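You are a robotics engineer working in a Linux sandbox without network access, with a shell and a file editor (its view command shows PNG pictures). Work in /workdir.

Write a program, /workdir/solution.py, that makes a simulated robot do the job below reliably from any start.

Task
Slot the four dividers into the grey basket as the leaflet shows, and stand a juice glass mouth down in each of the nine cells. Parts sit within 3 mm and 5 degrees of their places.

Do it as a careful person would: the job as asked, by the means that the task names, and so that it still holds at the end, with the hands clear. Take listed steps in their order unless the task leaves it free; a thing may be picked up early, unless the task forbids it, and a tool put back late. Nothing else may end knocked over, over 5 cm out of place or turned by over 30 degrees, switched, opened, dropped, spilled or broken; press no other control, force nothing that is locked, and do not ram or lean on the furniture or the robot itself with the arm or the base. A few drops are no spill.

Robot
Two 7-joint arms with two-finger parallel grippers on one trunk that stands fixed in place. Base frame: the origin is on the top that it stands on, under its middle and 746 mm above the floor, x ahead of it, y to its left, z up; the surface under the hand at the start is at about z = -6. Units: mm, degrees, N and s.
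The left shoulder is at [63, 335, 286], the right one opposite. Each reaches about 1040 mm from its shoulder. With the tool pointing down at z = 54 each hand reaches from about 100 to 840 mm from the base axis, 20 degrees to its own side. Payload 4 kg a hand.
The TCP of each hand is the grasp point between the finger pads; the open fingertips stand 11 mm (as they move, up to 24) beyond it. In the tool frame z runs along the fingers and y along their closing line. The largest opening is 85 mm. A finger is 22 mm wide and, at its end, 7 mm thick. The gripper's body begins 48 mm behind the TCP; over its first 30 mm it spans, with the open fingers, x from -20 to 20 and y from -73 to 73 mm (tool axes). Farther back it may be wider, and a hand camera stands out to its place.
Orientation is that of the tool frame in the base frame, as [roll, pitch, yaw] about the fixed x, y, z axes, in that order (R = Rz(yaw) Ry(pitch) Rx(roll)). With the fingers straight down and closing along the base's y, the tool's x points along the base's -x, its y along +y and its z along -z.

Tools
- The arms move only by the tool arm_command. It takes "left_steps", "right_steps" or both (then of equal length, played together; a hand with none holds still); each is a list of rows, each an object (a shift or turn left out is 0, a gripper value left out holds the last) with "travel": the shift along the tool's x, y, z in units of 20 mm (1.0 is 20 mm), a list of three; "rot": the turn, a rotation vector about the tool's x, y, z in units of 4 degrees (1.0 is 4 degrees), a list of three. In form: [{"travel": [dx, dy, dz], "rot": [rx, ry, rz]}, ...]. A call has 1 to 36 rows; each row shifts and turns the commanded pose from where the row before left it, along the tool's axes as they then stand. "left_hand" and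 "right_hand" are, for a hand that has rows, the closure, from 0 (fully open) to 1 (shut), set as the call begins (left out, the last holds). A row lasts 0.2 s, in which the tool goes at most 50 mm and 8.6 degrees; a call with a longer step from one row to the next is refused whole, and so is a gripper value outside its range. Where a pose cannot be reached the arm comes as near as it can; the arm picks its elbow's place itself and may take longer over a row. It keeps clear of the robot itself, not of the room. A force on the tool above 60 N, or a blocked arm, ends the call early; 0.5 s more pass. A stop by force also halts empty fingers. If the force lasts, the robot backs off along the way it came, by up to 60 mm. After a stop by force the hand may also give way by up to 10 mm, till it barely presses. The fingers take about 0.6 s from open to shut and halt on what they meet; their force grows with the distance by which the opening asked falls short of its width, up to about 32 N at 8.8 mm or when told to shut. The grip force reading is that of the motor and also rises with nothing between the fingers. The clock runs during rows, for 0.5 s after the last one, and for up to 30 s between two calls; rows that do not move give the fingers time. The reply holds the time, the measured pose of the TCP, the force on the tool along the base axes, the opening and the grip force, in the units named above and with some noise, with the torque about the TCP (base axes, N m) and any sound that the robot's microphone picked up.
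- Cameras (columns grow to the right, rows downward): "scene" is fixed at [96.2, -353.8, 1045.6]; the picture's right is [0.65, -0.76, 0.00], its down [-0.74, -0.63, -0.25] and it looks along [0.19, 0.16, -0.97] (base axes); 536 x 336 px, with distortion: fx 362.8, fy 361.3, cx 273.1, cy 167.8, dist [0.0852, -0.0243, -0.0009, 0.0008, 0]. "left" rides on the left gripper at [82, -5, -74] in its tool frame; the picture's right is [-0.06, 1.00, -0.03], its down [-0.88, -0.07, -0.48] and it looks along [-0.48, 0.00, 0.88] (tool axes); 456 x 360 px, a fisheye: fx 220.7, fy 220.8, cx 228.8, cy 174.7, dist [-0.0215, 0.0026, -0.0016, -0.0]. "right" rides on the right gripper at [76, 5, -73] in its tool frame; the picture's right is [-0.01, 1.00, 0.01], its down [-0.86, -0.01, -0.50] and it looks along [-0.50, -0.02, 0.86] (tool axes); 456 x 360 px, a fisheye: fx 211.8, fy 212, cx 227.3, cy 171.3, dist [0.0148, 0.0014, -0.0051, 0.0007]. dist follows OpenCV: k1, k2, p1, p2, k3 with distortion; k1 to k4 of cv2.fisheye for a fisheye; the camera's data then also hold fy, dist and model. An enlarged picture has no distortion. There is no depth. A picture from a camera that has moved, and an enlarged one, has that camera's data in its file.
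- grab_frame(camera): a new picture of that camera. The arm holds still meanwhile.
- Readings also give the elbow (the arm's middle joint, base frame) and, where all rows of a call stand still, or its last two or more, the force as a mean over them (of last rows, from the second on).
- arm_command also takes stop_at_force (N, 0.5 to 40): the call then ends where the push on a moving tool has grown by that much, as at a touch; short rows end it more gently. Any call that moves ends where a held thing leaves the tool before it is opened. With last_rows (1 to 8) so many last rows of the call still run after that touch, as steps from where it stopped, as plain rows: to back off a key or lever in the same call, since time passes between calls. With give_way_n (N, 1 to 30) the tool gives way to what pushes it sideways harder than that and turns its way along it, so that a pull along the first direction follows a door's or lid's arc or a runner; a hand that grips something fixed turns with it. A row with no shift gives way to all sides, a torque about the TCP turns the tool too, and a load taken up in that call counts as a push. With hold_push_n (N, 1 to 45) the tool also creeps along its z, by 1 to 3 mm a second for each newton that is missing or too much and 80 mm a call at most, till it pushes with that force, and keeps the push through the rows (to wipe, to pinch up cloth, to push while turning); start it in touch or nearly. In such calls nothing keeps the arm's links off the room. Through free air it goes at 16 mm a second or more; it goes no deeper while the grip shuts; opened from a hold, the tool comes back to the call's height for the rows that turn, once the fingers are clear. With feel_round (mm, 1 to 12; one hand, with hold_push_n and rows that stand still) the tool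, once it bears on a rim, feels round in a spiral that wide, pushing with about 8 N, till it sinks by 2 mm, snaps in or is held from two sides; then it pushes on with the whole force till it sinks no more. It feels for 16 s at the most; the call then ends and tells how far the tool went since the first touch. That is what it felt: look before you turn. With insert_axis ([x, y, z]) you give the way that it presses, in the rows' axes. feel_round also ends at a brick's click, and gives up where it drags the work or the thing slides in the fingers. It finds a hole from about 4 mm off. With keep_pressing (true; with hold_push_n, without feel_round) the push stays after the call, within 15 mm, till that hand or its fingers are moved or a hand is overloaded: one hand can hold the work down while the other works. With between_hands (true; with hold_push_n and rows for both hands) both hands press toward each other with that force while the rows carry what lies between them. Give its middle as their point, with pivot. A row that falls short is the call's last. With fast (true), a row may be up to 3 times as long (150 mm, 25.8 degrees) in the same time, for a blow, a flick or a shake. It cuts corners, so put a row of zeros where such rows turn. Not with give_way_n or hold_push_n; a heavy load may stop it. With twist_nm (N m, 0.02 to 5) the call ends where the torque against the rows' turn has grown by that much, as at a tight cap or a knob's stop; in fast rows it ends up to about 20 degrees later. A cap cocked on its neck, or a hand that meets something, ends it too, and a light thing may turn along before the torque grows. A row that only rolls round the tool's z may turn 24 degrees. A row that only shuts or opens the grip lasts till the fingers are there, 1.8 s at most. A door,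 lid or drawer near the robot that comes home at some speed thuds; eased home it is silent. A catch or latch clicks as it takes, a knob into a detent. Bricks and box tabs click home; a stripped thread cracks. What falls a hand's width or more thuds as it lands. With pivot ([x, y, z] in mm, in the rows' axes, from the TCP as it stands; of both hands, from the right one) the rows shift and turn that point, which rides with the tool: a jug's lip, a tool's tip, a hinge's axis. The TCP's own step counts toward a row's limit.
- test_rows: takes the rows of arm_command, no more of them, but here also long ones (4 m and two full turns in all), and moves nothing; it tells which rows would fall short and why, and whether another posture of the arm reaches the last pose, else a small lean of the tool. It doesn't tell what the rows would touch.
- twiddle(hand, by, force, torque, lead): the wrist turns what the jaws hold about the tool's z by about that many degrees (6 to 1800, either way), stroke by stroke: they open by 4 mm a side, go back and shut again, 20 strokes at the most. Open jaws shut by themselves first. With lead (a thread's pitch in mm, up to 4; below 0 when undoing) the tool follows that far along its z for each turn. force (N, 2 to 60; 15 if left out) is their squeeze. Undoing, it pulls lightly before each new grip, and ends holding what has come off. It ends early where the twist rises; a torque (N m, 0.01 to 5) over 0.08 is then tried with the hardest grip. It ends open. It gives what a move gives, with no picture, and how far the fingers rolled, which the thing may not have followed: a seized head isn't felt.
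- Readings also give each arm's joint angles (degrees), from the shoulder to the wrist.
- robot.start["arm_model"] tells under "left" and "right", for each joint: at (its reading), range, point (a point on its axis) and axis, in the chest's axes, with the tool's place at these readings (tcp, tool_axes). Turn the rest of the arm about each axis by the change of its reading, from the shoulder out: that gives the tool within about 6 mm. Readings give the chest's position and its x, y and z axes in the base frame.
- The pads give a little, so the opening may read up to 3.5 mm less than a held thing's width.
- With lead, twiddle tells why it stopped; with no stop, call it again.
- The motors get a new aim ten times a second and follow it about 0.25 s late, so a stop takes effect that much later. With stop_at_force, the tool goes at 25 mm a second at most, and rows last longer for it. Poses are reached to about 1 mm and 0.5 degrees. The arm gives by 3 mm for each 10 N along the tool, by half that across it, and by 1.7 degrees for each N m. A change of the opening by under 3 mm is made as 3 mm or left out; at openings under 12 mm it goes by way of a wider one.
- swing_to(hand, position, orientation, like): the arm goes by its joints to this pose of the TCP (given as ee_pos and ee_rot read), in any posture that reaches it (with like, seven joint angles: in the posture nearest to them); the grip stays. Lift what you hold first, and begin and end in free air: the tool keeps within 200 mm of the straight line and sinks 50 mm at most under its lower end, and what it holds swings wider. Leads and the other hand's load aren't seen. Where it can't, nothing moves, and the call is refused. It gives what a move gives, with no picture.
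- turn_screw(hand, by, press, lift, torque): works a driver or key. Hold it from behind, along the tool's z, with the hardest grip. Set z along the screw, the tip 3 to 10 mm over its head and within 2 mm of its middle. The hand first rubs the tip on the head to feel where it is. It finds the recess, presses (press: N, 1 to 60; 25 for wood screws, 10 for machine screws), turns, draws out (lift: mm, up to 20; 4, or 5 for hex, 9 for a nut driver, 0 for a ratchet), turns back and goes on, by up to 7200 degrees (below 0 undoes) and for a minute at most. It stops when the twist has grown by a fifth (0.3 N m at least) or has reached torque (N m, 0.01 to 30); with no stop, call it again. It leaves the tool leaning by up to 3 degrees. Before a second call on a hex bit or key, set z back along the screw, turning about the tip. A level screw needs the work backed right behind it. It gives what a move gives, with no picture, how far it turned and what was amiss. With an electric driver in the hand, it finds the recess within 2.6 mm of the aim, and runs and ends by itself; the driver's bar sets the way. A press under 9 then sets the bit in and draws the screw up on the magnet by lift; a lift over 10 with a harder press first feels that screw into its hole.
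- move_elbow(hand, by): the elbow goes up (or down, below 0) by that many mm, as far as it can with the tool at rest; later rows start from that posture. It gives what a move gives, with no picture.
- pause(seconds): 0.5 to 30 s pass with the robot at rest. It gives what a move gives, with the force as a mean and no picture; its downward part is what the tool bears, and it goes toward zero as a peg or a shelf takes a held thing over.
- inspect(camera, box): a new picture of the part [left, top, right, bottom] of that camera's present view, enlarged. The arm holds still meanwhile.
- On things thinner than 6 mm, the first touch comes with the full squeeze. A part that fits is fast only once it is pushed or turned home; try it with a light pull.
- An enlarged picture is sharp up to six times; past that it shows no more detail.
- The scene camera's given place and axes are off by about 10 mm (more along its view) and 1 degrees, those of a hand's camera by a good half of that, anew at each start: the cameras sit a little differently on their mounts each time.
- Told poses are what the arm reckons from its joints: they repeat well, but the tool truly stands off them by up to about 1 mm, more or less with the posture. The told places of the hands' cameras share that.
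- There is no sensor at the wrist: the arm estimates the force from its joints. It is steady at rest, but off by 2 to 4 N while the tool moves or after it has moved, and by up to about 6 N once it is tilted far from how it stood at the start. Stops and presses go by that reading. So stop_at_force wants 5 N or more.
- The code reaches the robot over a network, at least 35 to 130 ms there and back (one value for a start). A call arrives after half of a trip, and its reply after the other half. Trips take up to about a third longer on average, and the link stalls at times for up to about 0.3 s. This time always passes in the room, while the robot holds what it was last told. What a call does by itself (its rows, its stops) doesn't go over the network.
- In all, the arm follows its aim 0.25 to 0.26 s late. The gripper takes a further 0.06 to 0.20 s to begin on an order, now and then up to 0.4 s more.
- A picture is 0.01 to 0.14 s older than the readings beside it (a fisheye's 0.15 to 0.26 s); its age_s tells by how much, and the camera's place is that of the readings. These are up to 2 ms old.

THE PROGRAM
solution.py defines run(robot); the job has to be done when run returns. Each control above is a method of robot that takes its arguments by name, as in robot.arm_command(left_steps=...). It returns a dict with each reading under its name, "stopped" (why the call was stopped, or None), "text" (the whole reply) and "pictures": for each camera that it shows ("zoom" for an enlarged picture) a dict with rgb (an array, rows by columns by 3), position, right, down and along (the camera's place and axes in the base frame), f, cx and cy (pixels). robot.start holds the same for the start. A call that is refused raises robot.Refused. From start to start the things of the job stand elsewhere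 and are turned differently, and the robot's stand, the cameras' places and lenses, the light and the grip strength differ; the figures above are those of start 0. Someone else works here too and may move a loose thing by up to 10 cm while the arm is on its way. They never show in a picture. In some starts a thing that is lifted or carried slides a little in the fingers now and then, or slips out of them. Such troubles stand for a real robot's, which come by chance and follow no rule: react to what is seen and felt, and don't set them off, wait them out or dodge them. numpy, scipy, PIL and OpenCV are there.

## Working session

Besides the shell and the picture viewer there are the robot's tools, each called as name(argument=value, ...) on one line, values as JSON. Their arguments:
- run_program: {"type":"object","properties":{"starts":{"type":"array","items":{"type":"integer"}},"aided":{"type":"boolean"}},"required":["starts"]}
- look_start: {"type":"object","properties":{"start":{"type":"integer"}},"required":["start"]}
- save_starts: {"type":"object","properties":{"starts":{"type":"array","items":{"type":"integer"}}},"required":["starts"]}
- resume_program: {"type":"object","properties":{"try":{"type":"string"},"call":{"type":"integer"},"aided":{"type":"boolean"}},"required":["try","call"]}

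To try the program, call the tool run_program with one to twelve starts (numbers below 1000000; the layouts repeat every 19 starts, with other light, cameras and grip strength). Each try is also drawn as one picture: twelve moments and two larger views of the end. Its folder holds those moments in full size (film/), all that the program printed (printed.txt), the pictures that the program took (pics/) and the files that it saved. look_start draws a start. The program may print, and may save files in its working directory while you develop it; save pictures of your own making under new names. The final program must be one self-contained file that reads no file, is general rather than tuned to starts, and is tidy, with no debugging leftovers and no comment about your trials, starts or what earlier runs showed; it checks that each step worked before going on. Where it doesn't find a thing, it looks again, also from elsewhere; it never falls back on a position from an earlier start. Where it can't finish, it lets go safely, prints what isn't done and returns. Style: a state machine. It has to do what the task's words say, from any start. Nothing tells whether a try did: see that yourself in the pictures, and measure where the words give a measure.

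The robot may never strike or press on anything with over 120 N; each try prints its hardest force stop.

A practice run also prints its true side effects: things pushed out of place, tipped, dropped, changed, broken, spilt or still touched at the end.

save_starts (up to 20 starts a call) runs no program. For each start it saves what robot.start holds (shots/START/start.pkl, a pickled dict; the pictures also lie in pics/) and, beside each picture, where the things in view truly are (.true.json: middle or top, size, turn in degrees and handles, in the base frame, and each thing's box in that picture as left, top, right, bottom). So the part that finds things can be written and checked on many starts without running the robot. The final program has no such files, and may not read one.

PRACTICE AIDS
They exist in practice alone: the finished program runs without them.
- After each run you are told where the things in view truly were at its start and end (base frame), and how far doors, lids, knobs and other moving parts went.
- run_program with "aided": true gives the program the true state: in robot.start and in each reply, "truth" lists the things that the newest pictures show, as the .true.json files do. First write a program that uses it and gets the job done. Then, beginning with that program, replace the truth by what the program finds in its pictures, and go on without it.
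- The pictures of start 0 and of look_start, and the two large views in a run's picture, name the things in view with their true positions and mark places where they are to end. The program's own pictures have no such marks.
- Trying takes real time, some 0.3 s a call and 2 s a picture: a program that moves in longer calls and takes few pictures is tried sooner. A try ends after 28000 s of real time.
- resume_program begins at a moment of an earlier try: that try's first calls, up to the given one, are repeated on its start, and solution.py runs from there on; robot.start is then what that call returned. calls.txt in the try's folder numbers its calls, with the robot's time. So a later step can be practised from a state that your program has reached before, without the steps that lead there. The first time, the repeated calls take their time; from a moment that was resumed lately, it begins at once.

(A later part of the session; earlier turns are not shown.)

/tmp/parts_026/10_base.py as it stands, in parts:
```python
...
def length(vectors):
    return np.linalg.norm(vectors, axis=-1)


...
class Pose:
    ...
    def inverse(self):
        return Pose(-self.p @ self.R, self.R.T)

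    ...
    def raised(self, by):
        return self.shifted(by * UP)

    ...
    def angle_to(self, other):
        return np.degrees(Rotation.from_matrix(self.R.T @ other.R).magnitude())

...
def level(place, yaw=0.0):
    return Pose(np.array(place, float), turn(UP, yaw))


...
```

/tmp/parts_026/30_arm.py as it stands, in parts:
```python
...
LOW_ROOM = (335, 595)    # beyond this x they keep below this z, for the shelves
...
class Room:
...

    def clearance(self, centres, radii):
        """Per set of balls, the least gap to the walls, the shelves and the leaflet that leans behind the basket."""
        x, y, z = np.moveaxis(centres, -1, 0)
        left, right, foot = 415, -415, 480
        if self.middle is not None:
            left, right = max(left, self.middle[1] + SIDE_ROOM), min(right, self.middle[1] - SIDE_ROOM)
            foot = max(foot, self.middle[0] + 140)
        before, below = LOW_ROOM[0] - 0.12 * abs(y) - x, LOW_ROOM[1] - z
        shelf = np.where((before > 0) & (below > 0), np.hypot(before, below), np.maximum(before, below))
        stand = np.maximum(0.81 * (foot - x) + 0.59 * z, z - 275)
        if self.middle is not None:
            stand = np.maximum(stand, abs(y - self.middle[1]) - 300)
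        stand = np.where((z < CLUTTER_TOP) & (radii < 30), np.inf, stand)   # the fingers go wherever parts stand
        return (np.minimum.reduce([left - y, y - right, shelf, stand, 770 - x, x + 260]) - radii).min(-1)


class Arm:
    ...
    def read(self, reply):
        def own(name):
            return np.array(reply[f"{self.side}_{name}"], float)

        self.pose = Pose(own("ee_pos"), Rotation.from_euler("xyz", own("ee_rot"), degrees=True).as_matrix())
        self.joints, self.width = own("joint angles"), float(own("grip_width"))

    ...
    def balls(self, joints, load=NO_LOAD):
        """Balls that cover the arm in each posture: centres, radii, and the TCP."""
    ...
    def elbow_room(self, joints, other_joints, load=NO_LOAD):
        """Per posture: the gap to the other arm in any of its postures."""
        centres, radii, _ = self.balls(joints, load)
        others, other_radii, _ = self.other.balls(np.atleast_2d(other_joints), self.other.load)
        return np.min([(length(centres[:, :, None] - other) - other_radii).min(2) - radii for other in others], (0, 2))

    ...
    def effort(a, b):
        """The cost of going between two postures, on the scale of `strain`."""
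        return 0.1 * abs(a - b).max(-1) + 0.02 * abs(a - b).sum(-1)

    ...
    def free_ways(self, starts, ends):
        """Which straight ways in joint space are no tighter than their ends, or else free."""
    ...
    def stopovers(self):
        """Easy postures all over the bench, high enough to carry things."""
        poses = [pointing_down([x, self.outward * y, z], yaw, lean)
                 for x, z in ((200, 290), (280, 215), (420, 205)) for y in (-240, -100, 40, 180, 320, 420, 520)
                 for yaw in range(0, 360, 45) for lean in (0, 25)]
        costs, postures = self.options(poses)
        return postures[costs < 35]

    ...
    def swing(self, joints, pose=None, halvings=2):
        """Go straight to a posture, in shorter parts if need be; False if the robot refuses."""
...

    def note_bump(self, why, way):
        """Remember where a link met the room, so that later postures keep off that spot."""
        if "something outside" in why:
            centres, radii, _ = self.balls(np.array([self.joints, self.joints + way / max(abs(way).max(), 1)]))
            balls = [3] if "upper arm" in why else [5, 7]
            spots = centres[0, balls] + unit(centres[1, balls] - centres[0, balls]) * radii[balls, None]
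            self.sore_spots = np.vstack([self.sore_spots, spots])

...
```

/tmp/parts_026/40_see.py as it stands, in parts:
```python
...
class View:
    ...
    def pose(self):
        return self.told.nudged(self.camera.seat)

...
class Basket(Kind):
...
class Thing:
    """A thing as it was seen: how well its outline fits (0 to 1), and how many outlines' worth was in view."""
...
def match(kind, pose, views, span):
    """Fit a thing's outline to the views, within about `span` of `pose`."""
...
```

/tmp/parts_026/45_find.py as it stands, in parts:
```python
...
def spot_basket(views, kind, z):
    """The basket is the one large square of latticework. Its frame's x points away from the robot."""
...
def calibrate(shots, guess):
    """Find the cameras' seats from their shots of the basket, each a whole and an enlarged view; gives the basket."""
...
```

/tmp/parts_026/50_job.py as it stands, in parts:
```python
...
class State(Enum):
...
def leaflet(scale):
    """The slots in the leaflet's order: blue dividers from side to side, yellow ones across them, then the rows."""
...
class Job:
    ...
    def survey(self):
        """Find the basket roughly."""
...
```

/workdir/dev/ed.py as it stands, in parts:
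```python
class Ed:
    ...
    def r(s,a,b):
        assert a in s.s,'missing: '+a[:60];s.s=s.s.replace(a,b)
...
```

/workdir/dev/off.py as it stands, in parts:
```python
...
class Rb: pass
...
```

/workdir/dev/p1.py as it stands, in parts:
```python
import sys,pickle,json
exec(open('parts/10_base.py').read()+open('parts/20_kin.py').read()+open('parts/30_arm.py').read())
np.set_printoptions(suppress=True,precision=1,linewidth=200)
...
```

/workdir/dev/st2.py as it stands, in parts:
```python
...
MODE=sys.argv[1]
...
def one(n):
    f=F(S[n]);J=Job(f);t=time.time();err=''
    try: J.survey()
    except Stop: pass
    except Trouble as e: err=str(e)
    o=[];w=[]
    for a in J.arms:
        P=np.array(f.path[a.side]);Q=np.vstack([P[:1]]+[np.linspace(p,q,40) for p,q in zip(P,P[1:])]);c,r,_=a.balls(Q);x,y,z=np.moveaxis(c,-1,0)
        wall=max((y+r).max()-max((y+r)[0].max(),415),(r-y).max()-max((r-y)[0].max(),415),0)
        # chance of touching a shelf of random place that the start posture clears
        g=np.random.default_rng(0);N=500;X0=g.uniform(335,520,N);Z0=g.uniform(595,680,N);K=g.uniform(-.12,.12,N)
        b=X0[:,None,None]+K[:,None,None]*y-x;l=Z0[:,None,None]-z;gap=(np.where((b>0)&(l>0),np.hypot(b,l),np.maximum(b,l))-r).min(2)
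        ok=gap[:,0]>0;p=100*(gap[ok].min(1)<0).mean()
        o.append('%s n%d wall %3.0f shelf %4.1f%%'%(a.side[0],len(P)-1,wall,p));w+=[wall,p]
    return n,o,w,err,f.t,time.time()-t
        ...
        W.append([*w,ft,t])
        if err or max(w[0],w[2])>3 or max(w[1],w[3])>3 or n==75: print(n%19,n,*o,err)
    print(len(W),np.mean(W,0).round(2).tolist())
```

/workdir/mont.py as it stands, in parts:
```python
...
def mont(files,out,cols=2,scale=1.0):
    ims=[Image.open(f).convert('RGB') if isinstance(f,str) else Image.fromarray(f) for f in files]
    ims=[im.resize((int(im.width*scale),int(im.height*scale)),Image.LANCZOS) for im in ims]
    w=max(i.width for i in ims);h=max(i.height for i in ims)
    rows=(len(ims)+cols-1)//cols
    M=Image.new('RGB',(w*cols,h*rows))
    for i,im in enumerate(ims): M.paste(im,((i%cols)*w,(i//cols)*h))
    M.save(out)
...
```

```bash
cd /workdir && time python3 dev/st2.py B
```

```text
Still running in the background as job /tmp/bash_jobs.1000/e0bf47605205 (pid 10811).
```

```bash
cat /tmp/bash_jobs.1000/7ad5236e7103/std*; cd /workdir; cat runs/026_start75/pics/668_right.json; echo; cat runs/026_start75/pics/669_zoom.json; cat mont.py
```

```text
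real	17m52.796s
user	26m28.215s
sys	0m14.132s
1 1 l n7 wall   0 shelf  0.0% r n7 wall  13 shelf  0.0% 
3 3 l n7 wall   0 shelf  0.0% r n7 wall   8 shelf  0.0% 
4 4 l n7 wall   0 shelf  0.0% r n7 wall  24 shelf  0.0% 
6 6 l n7 wall   0 shelf  0.0% r n8 wall  11 shelf  0.0% 
7 7 l n7 wall   0 shelf  0.0% r n7 wall   6 shelf  0.0% 
8 8 l n7 wall   0 shelf  0.0% r n8 wall   5 shelf  0.0% 
10 10 l n7 wall   0 shelf  0.0% r n8 wall   7 shelf  0.0% 
11 11 l n7 wall   0 shelf  0.0% r n7 wall  16 shelf  0.0% 
12 12 l n7 wall   0 shelf  0.0% r n8 wall   6 shelf  0.0% 
14 14 l n7 wall  14 shelf  0.0% r n7 wall   0 shelf  0.0% 
3 22 l n7 wall   0 shelf  0.0% r n7 wall   4 shelf  0.0% 
6 25 l n7 wall   0 shelf  0.0% r n7 wall   6 shelf  0.0% 
7 26 l n7 wall   0 shelf  0.0% r n8 wall  10 shelf  0.0% 
10 29 l n7 wall   0 shelf  0.0% r n8 wall  16 shelf  0.0% 
11 30 l n7 wall   0 shelf  0.0% r n8 wall  13 shelf  0.0% 
12 31 l n7 wall   0 shelf  0.0% r n7 wall   7 shelf  0.0% 
13 32 l n7 wall   9 shelf  0.0% r n7 wall   0 shelf  0.0% 
14 33 l n7 wall  48 shelf  0.0% r n7 wall   0 shelf  0.0% 
18 37 l n7 wall   0 shelf  0.0% r n8 wall   9 shelf  0.0% 
0 38 l n9 wall   0 shelf  0.0% r n7 wall   4 shelf  0.0% 
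3 41 l n7 wall   0 shelf  0.0% r n8 wall   7 shelf  0.0% 
4 42 l n7 wall   0 shelf  0.0% r n7 wall  10 shelf  0.0% 
7 45 l n7 wall   0 shelf  0.0% r n9 wall   8 shelf  0.0% 
10 48 l n7 wall   0 shelf  0.0% r n7 wall   5 shelf  0.0% 
1 58 l n4 wall   0 shelf  0.0% r n3 wall   0 shelf  0.0% out of reach
3 60 l n9 wall   0 shelf  0.0% r n8 wall   4 shelf  0.0% 
10 67 l n7 wall   0 shelf  0.0% r n8 wall   9 shelf  0.0% 
11 68 l n7 wall   0 shelf  0.0% r n7 wall   9 shelf  0.0% 
18 75 l n7 wall   0 shelf  0.0% r n8 wall   0 shelf  0.0% 
7 900 l n7 wall   0 shelf  0.0% r n7 wall   5 shelf  0.0% 
10 903 l n7 wall   0 shelf  0.0% r n7 wall   7 shelf  0.0% 
12 905 l n7 wall   0 shelf  0.0% r n7 wall  24 shelf  0.0% 
13 906 l n4 wall   0 shelf  0.0% r n0 wall   0 shelf  0.0% out of reach
14 907 l n7 wall  27 shelf  0.0% r n7 wall   0 shelf  0.0% 
18 911 l n7 wall   0 shelf  0.0% r n8 wall  10 shelf  0.0% 
0 912 l n7 wall   0 shelf  0.0% r n7 wall   6 shelf  0.0% 
4 916 l n7 wall   0 shelf  0.0% r n7 wall  11 shelf  0.0% 
88 [1.1, 0.0, 3.32, 0.0, 34.55, 23.48]
{"position": [390.7, -108.4, 298.0], "right": [-0.7117, -0.7011, -0.0449], "down": [-0.6999, 0.7021, 0.1313], "along": [-0.0605, 0.1248, -0.9904], "f": 214.9, "cx": 225.6, "cy": 179.3, "fy": 215.1, "dist": [0.0305, 0.0143, -0.0039, 0.0008], "model": "fisheye", "age_s": 0.207}
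{"position": [390.7, -108.4, 298.0], "right": [-0.7117, -0.7011, -0.0448], "down": [-0.6999, 0.7021, 0.1313], "along": [-0.0606, 0.1247, -0.9904], "f": 261.8, "cx": 213.6, "cy": 201.3, "age_s": 0.22}import sys
from PIL import Image
def mont(files,out,cols=2,scale=1.0):
    ims=[Image.open(f).convert('RGB') if isinstance(f,str) else Image.fromarray(f) for f in files]
    ims=[im.resize((int(im.width*scale),int(im.height*scale)),Image.LANCZOS) for im in ims]
    w=max(i.width for i in ims);h=max(i.height for i in ims)
    rows=(len(ims)+cols-1)//cols
    M=Image.new('RGB',(w*cols,h*rows))
    for i,im in enumerate(ims): M.paste(im,((i%cols)*w,(i//cols)*h))
    M.save(out)
if __name__=='__main__':
    mont(sys.argv[4:],sys.argv[1],int(sys.argv[2]),float(sys.argv[3]))
```

```bash
cd /workdir && cat > dev/meas.py <<'EOF'
# end state of a try from the last inspection's pictures alone
from off import *
import json
def load(f):
    p=json.load(open(f[:-4]+'.json'));p['rgb']=cv2.imread(f)[...,::-1].copy();return p
class V(View):
    def unhidden(s,arm,size):
        flat=(np.indices(size).T-s.centre)/s.focal
        return length(flat)<(1.0 if s.fisheye else 1.7)
def one(d):
    Z=sorted(glob.glob(d+'/pics/*_zoom.png'),key=lambda f:int(os.path.basename(f).split('_')[0]))
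    cam=Rb();cam.seat=np.zeros(6);cam.casts={};cam.arm=Rb();cam.arm.pose=None
    views=[]
    for f in Z[-2:]:
        p=load(f);v=V(cam,p);v.rgb=p['rgb'];views.append(v)
    K=Basket(1.0);B=level([0,0,0]);fits=[]
    for v in views:
        best=[]
        h,w=v.shade.shape;ray=v.pose.R@[*((np.array([w,h])/2-v.centre)/v.focal),1];c=v.pose.p+ray*(50-v.pose.p[2])/ray[2]
        for yaw in (-14,0,14):
            for dx,dy in itertools.product((-12,12),repeat=2):
                t=match(K,level(c+[dx,dy,0],yaw),[v],(14,14,30,0,0,8));best.append(t)
        t=max(best,key=lambda t:t.fit)
        for sp in ((3,3,6,3,3,1),(1,1,2,1.5,1.5,.5),(1,1,2,1.5,1.5,.5)): t=match(K,t.pose,[v],sp)
        fits.append(t.fit);v.told=t.pose.inverse()@v.told
    out=[];T=[Thing(K,B)];worst=0
    for sl in leaflet(1.0):
        t=match(sl.kind,sl.pose,views,sl.kind.seated_span);m=sl.pose.inverse()@t.pose.p;T.append(t)
        e=length(m[:2]);worst=max(worst,e if t.fit>.3 else 99)
        out.append('%.1f'%e+('/z%+.0f/%.1f°'%(m[2],sl.pose.angle_to(t.pose)) if isinstance(sl.kind,Divider) else '')+('' if t.fit>.45 else '(fit %.2f)'%t.fit))
    print(d.split('/')[-1],'OK  ' if worst<3 else 'LOOK','%.2f'%min(fits),*out,flush=True)
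    im=cv2.resize(views[-1].rgb,(440,420));cv2.putText(im,d.split('start')[-1],(5,25),0,.9,(255,0,0),2);return im
if __name__=='__main__':
    mont([one(d) for p in sys.argv[1:] for d in sorted(glob.glob('runs/'+p))],'/tmp/ends.png',4)
EOF
time python3 dev/meas.py '026*'; cat /tmp/bash_jobs.1000/e0bf47605205/std*
```

```text
026_start69 LOOK 0.51 0.2/z+1/0.1°(fit 0.34) 0.2/z+2/0.1°(fit 0.26) 0.8/z-1/0.1° 0.6/z+2/0.1° 2.7 0.9 0.3 7.4(fit 0.44) 1.2 1.5 10.0(fit 0.42) 3.1 3.3
026_start70 LOOK 0.49 0.5/z+2/0.2°(fit 0.35) 0.7/z+1/0.0°(fit 0.26) 0.1/z-0/0.1° 0.3/z+1/0.1° 0.4(fit 0.45) 1.1 0.4 1.4 0.7 6.5 5.0 2.4 9.1(fit 0.44)
026_start71 LOOK 0.54 0.6/z+2/0.0°(fit 0.41) 0.8/z+1/0.0°(fit 0.24) 0.7/z-1/0.2°(fit 0.38) 2.2/z-2/0.0°(fit 0.32) 0.6(fit 0.38) 1.0(fit 0.35) 0.9(fit 0.44) 1.0(fit 0.44) 0.5 0.8(fit 0.42) 5.1 2.0 3.6
026_start72 LOOK 0.57 0.4/z+1/0.0°(fit 0.18) 0.2/z+1/0.0°(fit 0.44) 0.2/z-1/0.0° 0.9/z-2/0.0°(fit 0.26) 0.3 5.5 7.9 0.2 0.6 1.1 0.9 1.3 4.7
026_start73 LOOK 0.58 2.4/z+6/0.1°(fit 0.42) 0.2/z+1/0.0°(fit 0.32) 3.9/z-6/0.0°(fit 0.39) 0.4/z-2/0.1° 1.3 0.6 1.4 2.5 0.6 0.7 3.0 0.6 0.6
026_start74 LOOK 0.38 0.7/z-1/0.1°(fit 0.37) 0.9/z+1/0.0°(fit 0.27) 1.8/z-2/0.2°(fit 0.30) 0.5/z-2/0.1°(fit 0.40) 0.5 0.2 0.4(fit 0.39) 2.3 0.9(fit 0.40) 0.6(fit 0.36) 4.8 1.0(fit 0.39) 1.0(fit 0.34)
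026_start75 OK   0.82 0.2/z+2/0.1° 0.0/z+2/0.2° 0.4/z+2/0.1° 0.9/z-1/0.0° 0.8 1.1 0.7 0.3 0.5 0.8 0.9 0.9 1.9
026_start76 OK   0.84 0.0/z+2/0.0° 0.3/z+2/0.0° 1.3/z-0/0.0° 0.4/z-0/0.0° 0.4 0.5 0.4 0.2 0.4 1.2 0.7 0.4 0.4
026_start77 LOOK 0.44 0.3/z+1/0.1°(fit 0.30) 0.5/z+1/0.1°(fit 0.25) 0.7/z+1/0.3°(fit 0.44) 0.7/z-2/0.2°(fit 0.36) 0.2 1.2 0.8 1.3 1.4 0.8 2.8 1.4 1.3
026_start78 LOOK 0.56 0.6/z+1/0.1° 0.2/z+2/0.2°(fit 0.41) 0.5/z-2/0.1°(fit 0.42) 1.1/z-0/0.3° 0.0 0.4 0.4 0.5(fit 0.43) 0.9 0.6 5.1(fit 0.43) 1.3 1.0
026_start79 LOOK 0.53 0.2/z+1/0.0°(fit 0.34) 1.0/z+0/0.3° 0.1/z-5/0.1° 2.1/z-3/0.0°(fit 0.45) 0.1 0.1(fit 0.39) 0.2 0.7 0.4 5.4 0.6 0.6 1.6
026_start80 OK   0.82 0.3/z+2/0.0° 0.6/z+1/0.0° 0.4/z+2/0.0° 0.9/z+3/0.2° 0.7 0.5 0.2 0.3 1.0 0.3 0.1 0.8 0.5
real	3m59.110s
user	2m36.372s
sys	0m0.571s
```

```bash
cd /workdir && python3 - <<'EOF'
s=open('dev/meas.py').read()
a=s.index("    cam=Rb()");b=s.index("    out=[];T=")
s=s[:a]+"""    A=sorted(glob.glob(d+'/pics/*.png'),key=lambda f:int(os.path.basename(f).split('_')[0]));C={}
    for k in('left','right'):
        cam=C[k]=Rb();cam.seat=np.zeros(6);cam.casts={};cam.arm=Rb();cam.arm.pose=None
    def shot(z):
        f=A[A.index(z)-1];o=[]
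        for g in (f,z): p=load(g);v=V(C[f.split('_')[-1][:-4]],p);v.rgb=p['rgb'];o.append(v)
        return o
    shots=[shot(z) for z in itertools.takewhile(lambda z:'zoom' not in A[A.index(z)+1],Z)][-10:]
    g=spot_basket([s[0] for s in shots[:2]],Basket(1.0),27).raised(27);b=calibrate(shots,g);K=b.kind
    views=[shot(z)[1] for z in Z[-2:]];B=level([0,0,0]);fits=[b.fit]
    for v in views:
        t=max((match(K,b.pose,[v],sp) for sp in((2,2,1.5,0,0,.4),(7,7,1.5,0,0,3))),key=lambda t:t.fit)
        fits.append(t.fit);v.told=t.pose.inverse()@v.told
    moved=length(t.pose.p-b.pose.p)
"""+s[b:].replace("leaflet(1.0)","leaflet(K.scale)").replace("'%.2f'%min(fits)","'fit %.2f moved %.1f |'%(min(fits),moved)")
s=s.replace("mont([one(d) for p in sys.argv[1:] for d in sorted(glob.glob('runs/'+p))]","from multiprocessing import Pool;mont(Pool(2).map(one,[d for p in sys.argv[1:] for d in sorted(glob.glob('runs/'+p))],1)")
open('dev/meas.py','w').write(s)
EOF
time python3 dev/meas.py '026*'; cat /tmp/bash_jobs.1000/e0bf47605205/std*
```

```text
026_start69 OK   fit 0.89 moved 1.1 | 0.2/z+1/0.0° 0.2/z+2/0.0° 0.4/z-0/0.0° 0.6/z+3/0.0° 0.6 0.8 0.3 1.0 0.4 1.1 0.3 0.9 0.9
026_start70 OK   fit 0.88 moved 0.3 | 0.2/z+2/0.0° 0.3/z+2/0.2° 0.6/z-0/0.0° 0.5/z-0/0.0° 0.3 1.3 0.5 1.4 0.1 0.9 1.2 1.3 0.2
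026_start72 OK   fit 0.77 moved 0.8 | 0.2/z+2/0.0° 0.2/z+1/0.0° 0.4/z+2/0.0° 0.8/z+2/0.1° 0.3 0.3 0.6 0.2 0.4 1.2 1.2 0.6 0.9
026_start71 OK   fit 0.72 moved 0.4 | 0.1/z+2/0.1° 0.1/z+2/0.0° 0.2/z+0/0.0° 1.9/z-1/0.1° 0.6 1.1 0.6 1.3 0.8 0.2 1.0 1.1 0.1
026_start74 OK   fit 0.75 moved 0.5 | 0.4/z+1/0.0° 0.3/z+1/0.0° 1.1/z+1/0.1° 0.8/z-1/0.1° 0.4 0.0 0.2 0.8 0.8 0.7 0.6 0.7 1.2
026_start73 OK   fit 0.90 moved 1.2 | 0.2/z+1/0.0° 0.2/z+1/0.0° 0.5/z-1/0.1° 0.6/z-1/0.1° 0.2 0.4 0.5 0.4 0.6 0.5 0.7 0.6 0.2
026_start76 OK   fit 0.85 moved 2.0 | 0.1/z+1/0.0° 0.3/z+1/0.0° 1.2/z-0/0.0° 0.4/z-1/0.0° 0.3 0.6 0.6 0.3 0.4 1.2 0.7 0.4 0.4
026_start75 OK   fit 0.81 moved 1.3 | 0.3/z+2/0.1° 0.5/z+1/0.1° 0.4/z+2/0.2° 1.0/z+2/0.2° 1.0 0.9 0.8 0.3 0.1 0.4 0.9 1.0 1.4
026_start77 OK   fit 0.82 moved 0.5 | 0.2/z+1/0.0° 0.2/z+2/0.1° 0.9/z-1/0.2° 0.8/z-2/0.0° 0.6 1.0 0.7 1.4 0.7 1.3 0.4 0.7 0.3
026_start78 OK   fit 0.91 moved 1.1 | 0.1/z+2/0.0° 0.4/z+2/0.0° 0.6/z-0/0.1° 1.3/z-0/0.0° 0.4 0.3 0.1 0.4 0.3 0.4 0.6 0.7 0.4
026_start79 OK   fit 0.92 moved 0.7 | 0.0/z+1/0.0° 0.2/z+1/0.0° 0.6/z-2/0.2° 1.1/z-1/0.0° 0.2 0.2 0.3 0.7 0.3 0.7 0.3 0.5 1.3
026_start80 OK   fit 0.84 moved 1.1 | 0.2/z+1/0.0° 0.3/z+1/0.0° 0.4/z+2/0.0° 0.9/z+2/0.2° 0.7 0.4 0.2 0.3 1.1 0.2 0.1 0.8 0.6
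real	3m57.544s
user	3m54.339s
sys	0m0.838s
```

View /tmp/ends.png

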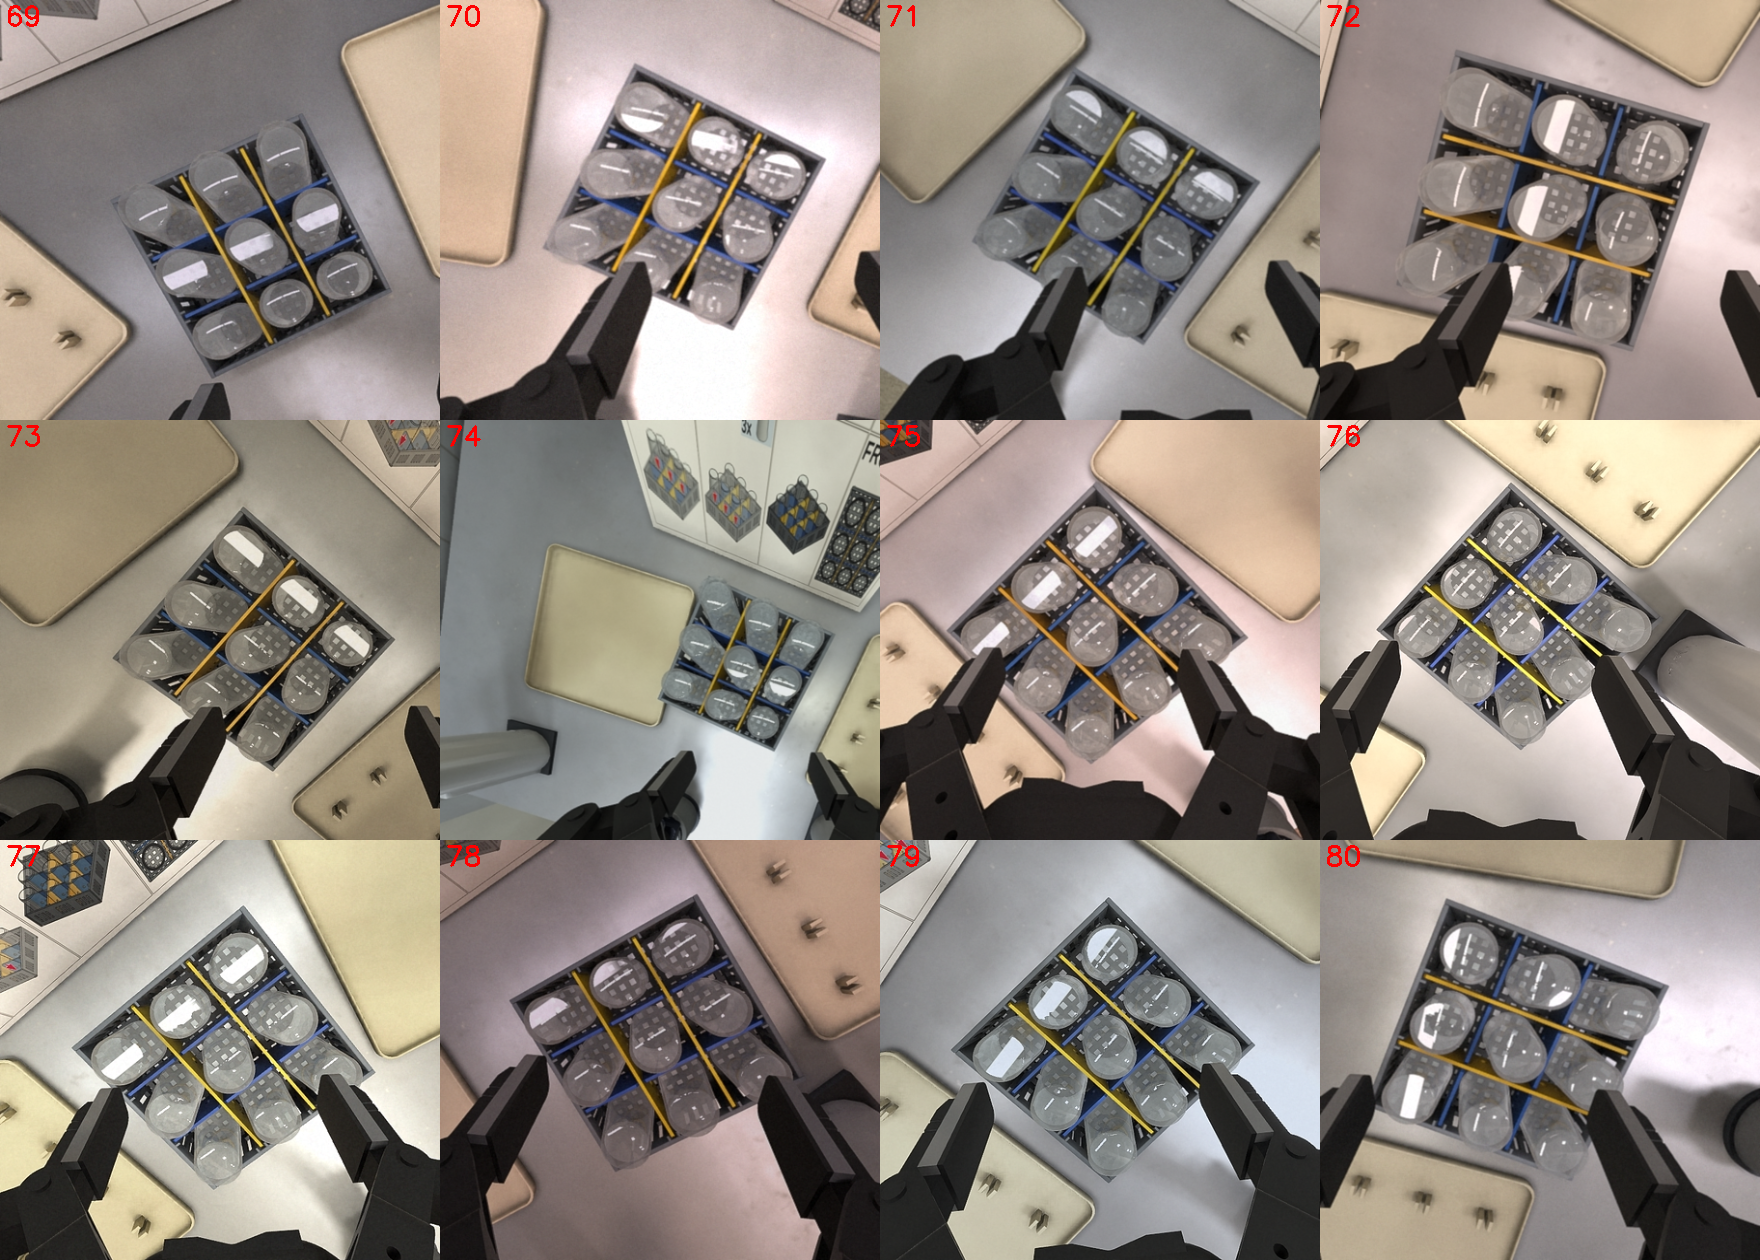

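```bash
cat /tmp/bash_jobs.1000/e0bf47605205/std*
```

```text
real	21m4.456s
user	25m10.546s
sys	0m42.381s
11 11 l n4 wall   0 shelf  0.0% r n5 wall   0 shelf  9.6% 
13 51 l n11 wall   0 shelf  6.9% r n3 wall   0 shelf  0.0% 
18 75 l n3 wall   0 shelf  0.0% r n4 wall   0 shelf  0.7% 
13 906 l n0 wall   0 shelf  0.0% r n3 wall   0 shelf  0.0% the left arm finds no safe way to [235. 110. 300.]
88 [0.03, 0.08, 0.03, 0.23, 30.81, 27.51]
```

```bash
cd /workdir && cat dev/ed.py; python3 - <<'EOF'
def sub(f,a,b):
    s=open(f).read();assert s.count(a)==1,(a,s.count(a));open(f,'w').write(s.replace(a,b))
f='parts/30_arm.py'
sub(f,'''    def clearance(self, centres, radii):
        """Per set of balls, the least gap to the walls, the shelves and the leaflet that leans behind the basket."""
''','''    def clearance(self, centres, radii, spare=(0, 0, 0)):
        """Per set of balls, the least gap to the walls, the shelves and the leaflet that leans behind the basket.

        With `spare`, the shelves and the walls are taken to be that much farther off along x, y and z.
        """
''')
sub(f,'''        before, below = LOW_ROOM[0] - 0.12 * abs(y) - x, LOW_ROOM[1] - z
''','''        walls = np.minimum(left - y, y - right) + spare[1]
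        before, below = LOW_ROOM[0] + spare[0] - 0.12 * abs(y) - x, LOW_ROOM[1] + spare[2] - z
''')
sub(f,"[left - y, y - right, shelf, stand,","[walls, shelf, stand,")
sub(f,'''    def note_bump(self, why, way):''','''    def withdraw(self):
        """Go to a stopover by the way that best keeps off the walls and the shelves, however near they may be."""
        goals = self.stopovers()
        goals = goals[self.free_ways(self.joints, goals)]
        if not len(goals):
            return
        centres, radii, _ = self.balls(np.linspace(self.joints, goals, 41).reshape(-1, 7))
        exposure = 0
        for spare in itertools.product(range(0, 200, 40), (0, 400), (0, 25, 50, 75, 200)):
            gaps = self.room.clearance(centres, radii, spare).reshape(41, -1)
            exposure += (np.maximum(np.minimum(gaps[0], 0) + 10 - gaps, 0) ** 2).mean(0)
        costs = (1 + exposure / 100) * self.effort(goals, self.joints) - 0.02 * self.elbow_room(goals, self.other.joints)
        any(self.swing(goal) for goal in goals[np.argsort(costs)[:3]])

    def note_bump(self, why, way):''')
s=open('dev/st2.py').read()
s=s.replace("    try: J.survey()\n","""    try:
        if 'W' in MODE:
            for a in sorted(J.arms,key=lambda a:-a.outward*a.pose.p[1]): a.withdraw()
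        if MODE!='W': J.survey()
""").replace("o.append('%s n%d wall","o.append(str(np.round(a.pose.p))+'%s n%d wall").replace("max(w[1],w[3])>3","max(w[1],w[3])>1")
open('dev/st2.py','w').write(s)
EOF
time python3 dev/st2.py W
```

```text
class Ed:
    def __init__(s,f): s.f='/workdir/'+f;s.s=open(s.f).read()
    def __enter__(s): return s
    def __exit__(s,*a):
        if a[0] is None: open(s.f,'w').write(s.s)
    def r(s,a,b):
        assert a in s.s,'missing: '+a[:60];s.s=s.s.replace(a,b)
    def span(s,a,b,new):
        i=s.s.index(a);j=len(s.s) if b is None else s.s.index(b,i);s.s=s.s[:i]+new+s.s[j:]
3 3 [ 280. -100.  215.]l n1 wall   0 shelf  0.0% [ 280. -180.  215.]r n1 wall   0 shelf  2.3% 
6 6 [280.  40. 215.]l n1 wall   0 shelf  0.0% [ 280. -180.  215.]r n1 wall   0 shelf  1.0% 
11 11 [ 280. -100.  215.]l n1 wall   0 shelf  0.0% [ 280. -320.  215.]r n1 wall   0 shelf  2.9% 
6 25 [280.  40. 215.]l n1 wall   0 shelf  0.0% [ 280. -180.  215.]r n1 wall   0 shelf  1.1% 
12 31 [ 200. -100.  290.]l n1 wall   0 shelf  0.0% [ 280. -320.  215.]r n1 wall   0 shelf  1.0% 
12 50 [280.  40. 215.]l n1 wall   0 shelf  0.0% [ 420. -320.  205.]r n1 wall   0 shelf  1.7% 
13 51 [200.  40. 290.]l n1 wall   0 shelf  7.7% [200. 100. 290.]r n1 wall   0 shelf  0.0% 
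18 75 [ 280. -100.  215.]l n1 wall   0 shelf  0.0% [ 280. -320.  215.]r n1 wall   0 shelf  0.0% 
88 [0.0, 0.11, 0.0, 0.15, 4.98, 2.81]
real	2m5.662s
user	3m48.320s
sys	0m16.903s
```

```bash
cd /workdir && python3 - <<'EOF'
import sys;sys.path.append('dev')
from ed import Ed
with Ed('parts/30_arm.py') as e:
    e.r('''            exposure += (np.maximum(np.minimum(gaps[0], 0) + 10 - gaps, 0) ** 2).mean(0)
        costs = (1 + exposure / 100) * self.effort(goals, self.joints) - 0.02 * self.elbow_room(goals, self.other.joints)
        any(self.swing(goal) for goal in goals[np.argsort(costs)[:3]])
''','''            exposure += (np.maximum(1 - (gaps - np.minimum(gaps[0], 0)) / 10, 0) ** 2).mean(0)
        costs = (1 + exposure) * self.effort(goals, self.joints) - 0.02 * self.elbow_room(goals, self.other.joints)
        for goal in goals[np.argsort(costs)[:3]]:
            if self.free_ways(self.joints, goal)[0] and self.swing(goal):
                break
''')
with Ed('parts/50_job.py') as e:
    e.r("    SURVEY = auto()\n","    WITHDRAW = auto()\n    SURVEY = auto()\n")
    e.r("        state = State.SURVEY\n","        state = State.WITHDRAW\n")
    e.r('''    def survey(self):''','''    def withdraw(self):
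        """The arms may begin close to a wall or a shelf: take them into the open."""
        for arm in sorted(self.arms, key=lambda arm: -arm.outward * arm.pose.p[1]):
            arm.withdraw()
        return State.SURVEY

    def survey(self):''')
with Ed('parts/10_base.py') as e:
    e.r("    SURVEY > CALIBRATE > CHOOSE > APPROACH > CONFIRM > GRASP > CARRY > ALIGN > INSERT > VERIFY > CHOOSE ...","    WITHDRAW > SURVEY > CALIBRATE > CHOOSE > APPROACH > CONFIRM > GRASP > CARRY > ALIGN > INSERT > VERIFY > CHOOSE ...")
EOF
./mk.sh final; awk 'length>120' solution.py; grep -rhoE "[^.;]*(leant on|something outside|touches|bumped)[^;]*" runs/*/trace.txt runs/*/printed.txt 2>/dev/null | sed -E 's/[0-9]+/N/g' | sort | uniq -c | sort -rn | head; time python3 dev/st2.py WS
```

```text
1536 solution.py
      1 the right wrist leant on something, up to N N
Still running in the background as job /tmp/bash_jobs.1000/50cd0eeec39d (pid 11082).
```

```bash
cd /workdir && grep -n "does not go in" runs/*/printed.txt; cat dev/dbg2.py | head -70
```

```text
runs/012_start27/printed.txt:1:redo jam jam call 253 insert: the right cross divider does not go in
runs/012_start28/printed.txt:1:jam jam call 186 insert: the near long divider does not go in
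runs/013_start25/printed.txt:1:jam jam call 189 insert: the far long divider does not go in
runs/013_start25/printed.txt:2:redo jam jam call 235 insert: the far long divider does not go in
runs/013_start25/printed.txt:3:redo jam jam call 286 insert: the far long divider does not go in
runs/013_start26/printed.txt:1:jam jam call 135 insert: the far long divider does not go in
runs/013_start26/printed.txt:2:redo jam jam call 180 insert: the far long divider does not go in
runs/013_start26/printed.txt:3:redo jam jam call 226 insert: the far long divider does not go in
runs/013_start26/printed.txt:4:redo jam jam call 271 insert: the far long divider does not go in
runs/013_start29/printed.txt:1:jam jam jam call 152 insert: the near long divider does not go in
runs/013_start29/printed.txt:2:redo jam jam call 230 insert: the near long divider does not go in
runs/013_start29/printed.txt:3:redo jam jam call 310 insert: the near long divider does not go in
runs/014_start25/printed.txt:1:call 244 insert: the left cross divider does not go in
runs/014_start26/printed.txt:1:call 207 insert: the right cross divider does not go in
runs/014_start26/printed.txt:2:call 257 insert: the right cross divider does not go in
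runs/014_start29/printed.txt:1:call 270 insert: the right cross divider does not go in
runs/014_start29/printed.txt:2:call 316 insert: the right cross divider does not go in
runs/018_start37/printed.txt:1:call 321 insert: the right cross divider does not go in
runs/019_start47/printed.txt:1:call 433 insert: the middle centre glass does not go in
runs/020_start47/printed.txt:1:call 38 insert: the near left glass does not go in
runs/020_start47/printed.txt:3:redo call 151 insert: the far left glass does not go in
runs/020_start47/printed.txt:8:call 339 insert: the far centre glass does not go in
runs/020_start47/printed.txt:10:call 427 insert: the far centre glass does not go in
runs/026_start74/printed.txt:1:insert: the left cross divider does not go in

np.set_printoptions(suppress=True,precision=1,linewidth=200)
import resource as _rs,pickle,time as _t,sys as _s
LOG=[];MATCH=[]
class Spy:
    def __init__(s,robot): s.r=robot;s.start=robot.start;s.Refused=robot.Refused;s.last=robot.start;s.f=open('trace.txt','w');s.n=0;s.tag='';s.truth=[]
    def __getattr__(s,name):
        def call(**kw):
            s.n+=1
            side=kw.get('hand') or kw.get('camera') or ('left' if 'left_steps' in kw else 'right')
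            try: r=getattr(s.r,name)(**kw)
            except s.Refused as e:
                print(s.n,name,side,'REFUSED',e,np.array(kw.get('position',0)),np.array(kw.get('like',0)),file=s.f,flush=True);raise
            extra=[l[:110] for l in r['text'].split('\n') if not l.startswith(('left_','right_','time','chest','left joints','right joints','head pan','stops so far','taken','hardest'))]
            if 'time' in r:
                s.last=r
                print(s.n,name[:5],side,'t',r['time'],np.array(r[side+'_ee_pos']),np.array(r[side+'_ee_rot']),'F',np.array(r[side+'_ft_force']),'w',r[side+'_grip_width'],*(['dq',np.abs(np.array(r[side+'_joint angles'])-kw['like']).max().round(),np.array(r[side+'_joint angles']).round().astype(int),np.array(r[side+'_elbow']).round().astype(int)] if name=='swing_to' else ['T',(np.array(r[side+'_ft_torque'])*100).astype(int)]),*extra,file=s.f,flush=True)
            elif r['pictures']:
                s.truth=r.get('truth') or (s.truth if name=='inspect' else [])
                LOG.append(dict(n=s.n,tag=s.tag,side=side,zoom=name=='inspect',read={k:v for k,v in s.last.items() if k.startswith(('left_','right_','time'))},pic=list(r['pictures'].values())[0],truth=r.get('truth')))
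                print(s.n,'pic',len(LOG)-1,file=s.f,flush=True)
            else: print(s.n,name,side,*extra,file=s.f,flush=True)
            return r
        return call
def note(*a): print('   #',*a,file=SPY.f,flush=True)
_vi=View.__init__
def _v(s,*a): _vi(s,*a);s.ix=len(LOG)-1
View.__init__=_v
def _true(th,T):
    nm='glass basket' if th.kind.name=='basket' else th.kind.name
    P=[level([*t['centre'][:2],t['foot_top_z'][1]],t['yaw']) for t in T or [] if t['name']==nm]
    if not P: return ''
    b=min(P,key=lambda b:length(b.p-th.pose.p));return 'err %s %.1f'%((th.pose.p-b.p)@th.pose.R,0 if 'juice' in nm else wrap(th.pose.yaw-b.yaw,90))
_match=match
def match(kind,pose,views,span,*a,**k):
    th=_match(kind,pose,views,span,*a,**k);who=_s._getframe(1).f_code.co_name
    if who not in('relocate','calibrate','find_glasses','find_dividers','find','<listcomp>'):
        note('MATCH',SPY.tag,who,kind.name.replace(' ','_'),'d',pose.inverse()@th.pose.p,Rotation.from_matrix(pose.R.T@th.pose.R).as_rotvec(degrees=True),'fit %.2f shown %.1f'%(th.fit,th.shown),_true(th,LOG[views[0].ix]['truth']))
        MATCH.append(dict(tag=SPY.tag,who=who,kind=kind.name,pose=(pose.p,pose.R),got=(th.pose.p,th.pose.R),fit=th.fit,views=[v.ix for v in views],span=list(span),basket=(JOB.basket.pose.p,JOB.basket.pose.R),slot=[x.name for x in JOB.slots].index(JOB.slot.name) if JOB.slot else None))
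    return th
def _wrap(name):
    f=getattr(Job,name)
    def g(s):
        SPY.tag=name;note('STATE',name,s.slot and s.slot.name,'cpu %.0f mem %d'%(_t.process_time(),_rs.getrusage(0).ru_maxrss//1000))
        try: r=f(s)
        except Trouble as e: note('TROUBLE',name,e,'high',s.seat and s.hold and round(s.arm.pose.p[2]-(s.basket.pose@s.seat@s.hold).p[2],1));print('call',SPY.n,end=' ');raise
        if name=='calibrate':
            note('CAL scale %.3f fit %.2f'%(s.basket.kind.scale,s.basket.fit),[t['size'][0]/200 for t in SPY.truth if t['name']=='glass basket'],_true(s.basket,SPY.truth),*[c.seat for c in s.cameras.values()],'trays',*s.unsearched[:2])
        if name=='align' and INJECT: x,p=INJECT.pop(0);s.hold=level([x,0,0]).nudged([0,0,-12,0,p,0]).nudged([0,0,12,0,0,0])@s.hold;note('INJECT',x,p)
        if name=='verify' and not s.slot.filled: note('DOUBT',s.slot.name);print('doubt',end=' ')
        if name=='inspect' and any(s.in_basket(t.pose.p) for t in s.loose): note('REDO',[x.name for x in s.slots if x.tries and not x.filled]);print('redo',end=' ')
        if name=='search': note('LOOSE',len(s.loose),*['%s %s f%.2f;'%(t.kind.name[0],t.pose.p.round().astype(int),t.fit) for t in s.loose])
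        if name=='approach': note('PLAN',s.arm.side,s.part.pose.p,round(s.part.pose.yaw),'lean',round(np.degrees(np.arcsin(s.hold.R[2,0]))),s.hold.p)
        return r
    setattr(Job,name,g)
for _x in State:
    if _x.name!='DONE': _wrap(_x.name.lower())
INJECT=[]
_lg=Job.let_go
def _l(s):
    if SPY.tag=='insert': t=s.basket.pose@s.seat;note('SEAT',s.slot.name.replace(' ','_'),(s.arm.pose.p-(t@s.hold).p)@t.R)
    _lg(s)
Job.let_go=_l
def run(robot):
    global SPY,JOB
    SPY=Spy(robot);JOB=Job(SPY)
    try:
        JOB.run()
        if EXTRA: EXTRA(JOB)
    finally: pickle.dump(dict(start=robot.start,log=LOG,match=MATCH,seats={a.side:c.seat for a,c in JOB.cameras.items()},casts={a.side:c.casts for a,c in JOB.cameras.items()},scale=JOB.basket and JOB.basket.kind.scale),open('log.pkl','wb'))
```

```bash
cat /tmp/bash_jobs.1000/50cd0eeec39d/std*
```

```text
real	18m52.560s
user	34m59.491s
sys	0m20.338s
1536 solution.py
      1 the right wrist leant on something, up to N N
2 2 [ 280. -100.  215.]l n1 wall   0 shelf  0.0% [ 200. -320.  290.]r n1 wall   0 shelf  0.0% the left arm finds no safe way to [235. 110. 300.]
3 3 [200. 320. 290.]l n4 wall   0 shelf  0.0% [ 235. -110.  300.]r n5 wall   0 shelf  2.3% 
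6 6 [200. 320. 290.]l n4 wall   0 shelf  0.0% [ 235. -110.  300.]r n5 wall   0 shelf  1.0% 
11 11 [200. 320. 290.]l n4 wall   0 shelf  0.0% [ 235. -110.  300.]r n7 wall   0 shelf  2.9% 
6 25 [200. 320. 290.]l n4 wall   0 shelf  0.0% [ 235. -110.  300.]r n5 wall   0 shelf  1.1% 
12 31 [200. 320. 290.]l n4 wall   0 shelf  0.0% [ 235. -110.  300.]r n5 wall   0 shelf  1.0% 
6 44 [ 280. -100.  215.]l n1 wall   0 shelf  0.0% [ 200. -320.  290.]r n1 wall   0 shelf  0.0% the left arm finds no safe way to [235. 110. 300.]
12 50 [200. 320. 290.]l n4 wall   0 shelf  0.0% [ 235. -110.  300.]r n5 wall   0 shelf  1.7% 
13 51 [235. 110. 300.]l n8 wall   0 shelf  7.7% [ 200. -320.  290.]r n4 wall   0 shelf  0.0% 
2 59 [280.  40. 215.]l n1 wall   0 shelf  0.0% [ 200. -320.  290.]r n1 wall   0 shelf  0.0% the left arm finds no safe way to [235. 110. 300.]
18 75 [200. 320. 290.]l n4 wall   0 shelf  0.0% [ 235. -110.  300.]r n6 wall   0 shelf  0.0% 
3 915 [280.  40. 215.]l n1 wall   0 shelf  0.0% [ 200. -320.  290.]r n1 wall   0 shelf  0.0% the left arm finds no safe way to [235. 110. 300.]
88 [0.0, 0.11, 0.0, 0.15, 34.66, 24.37]
```

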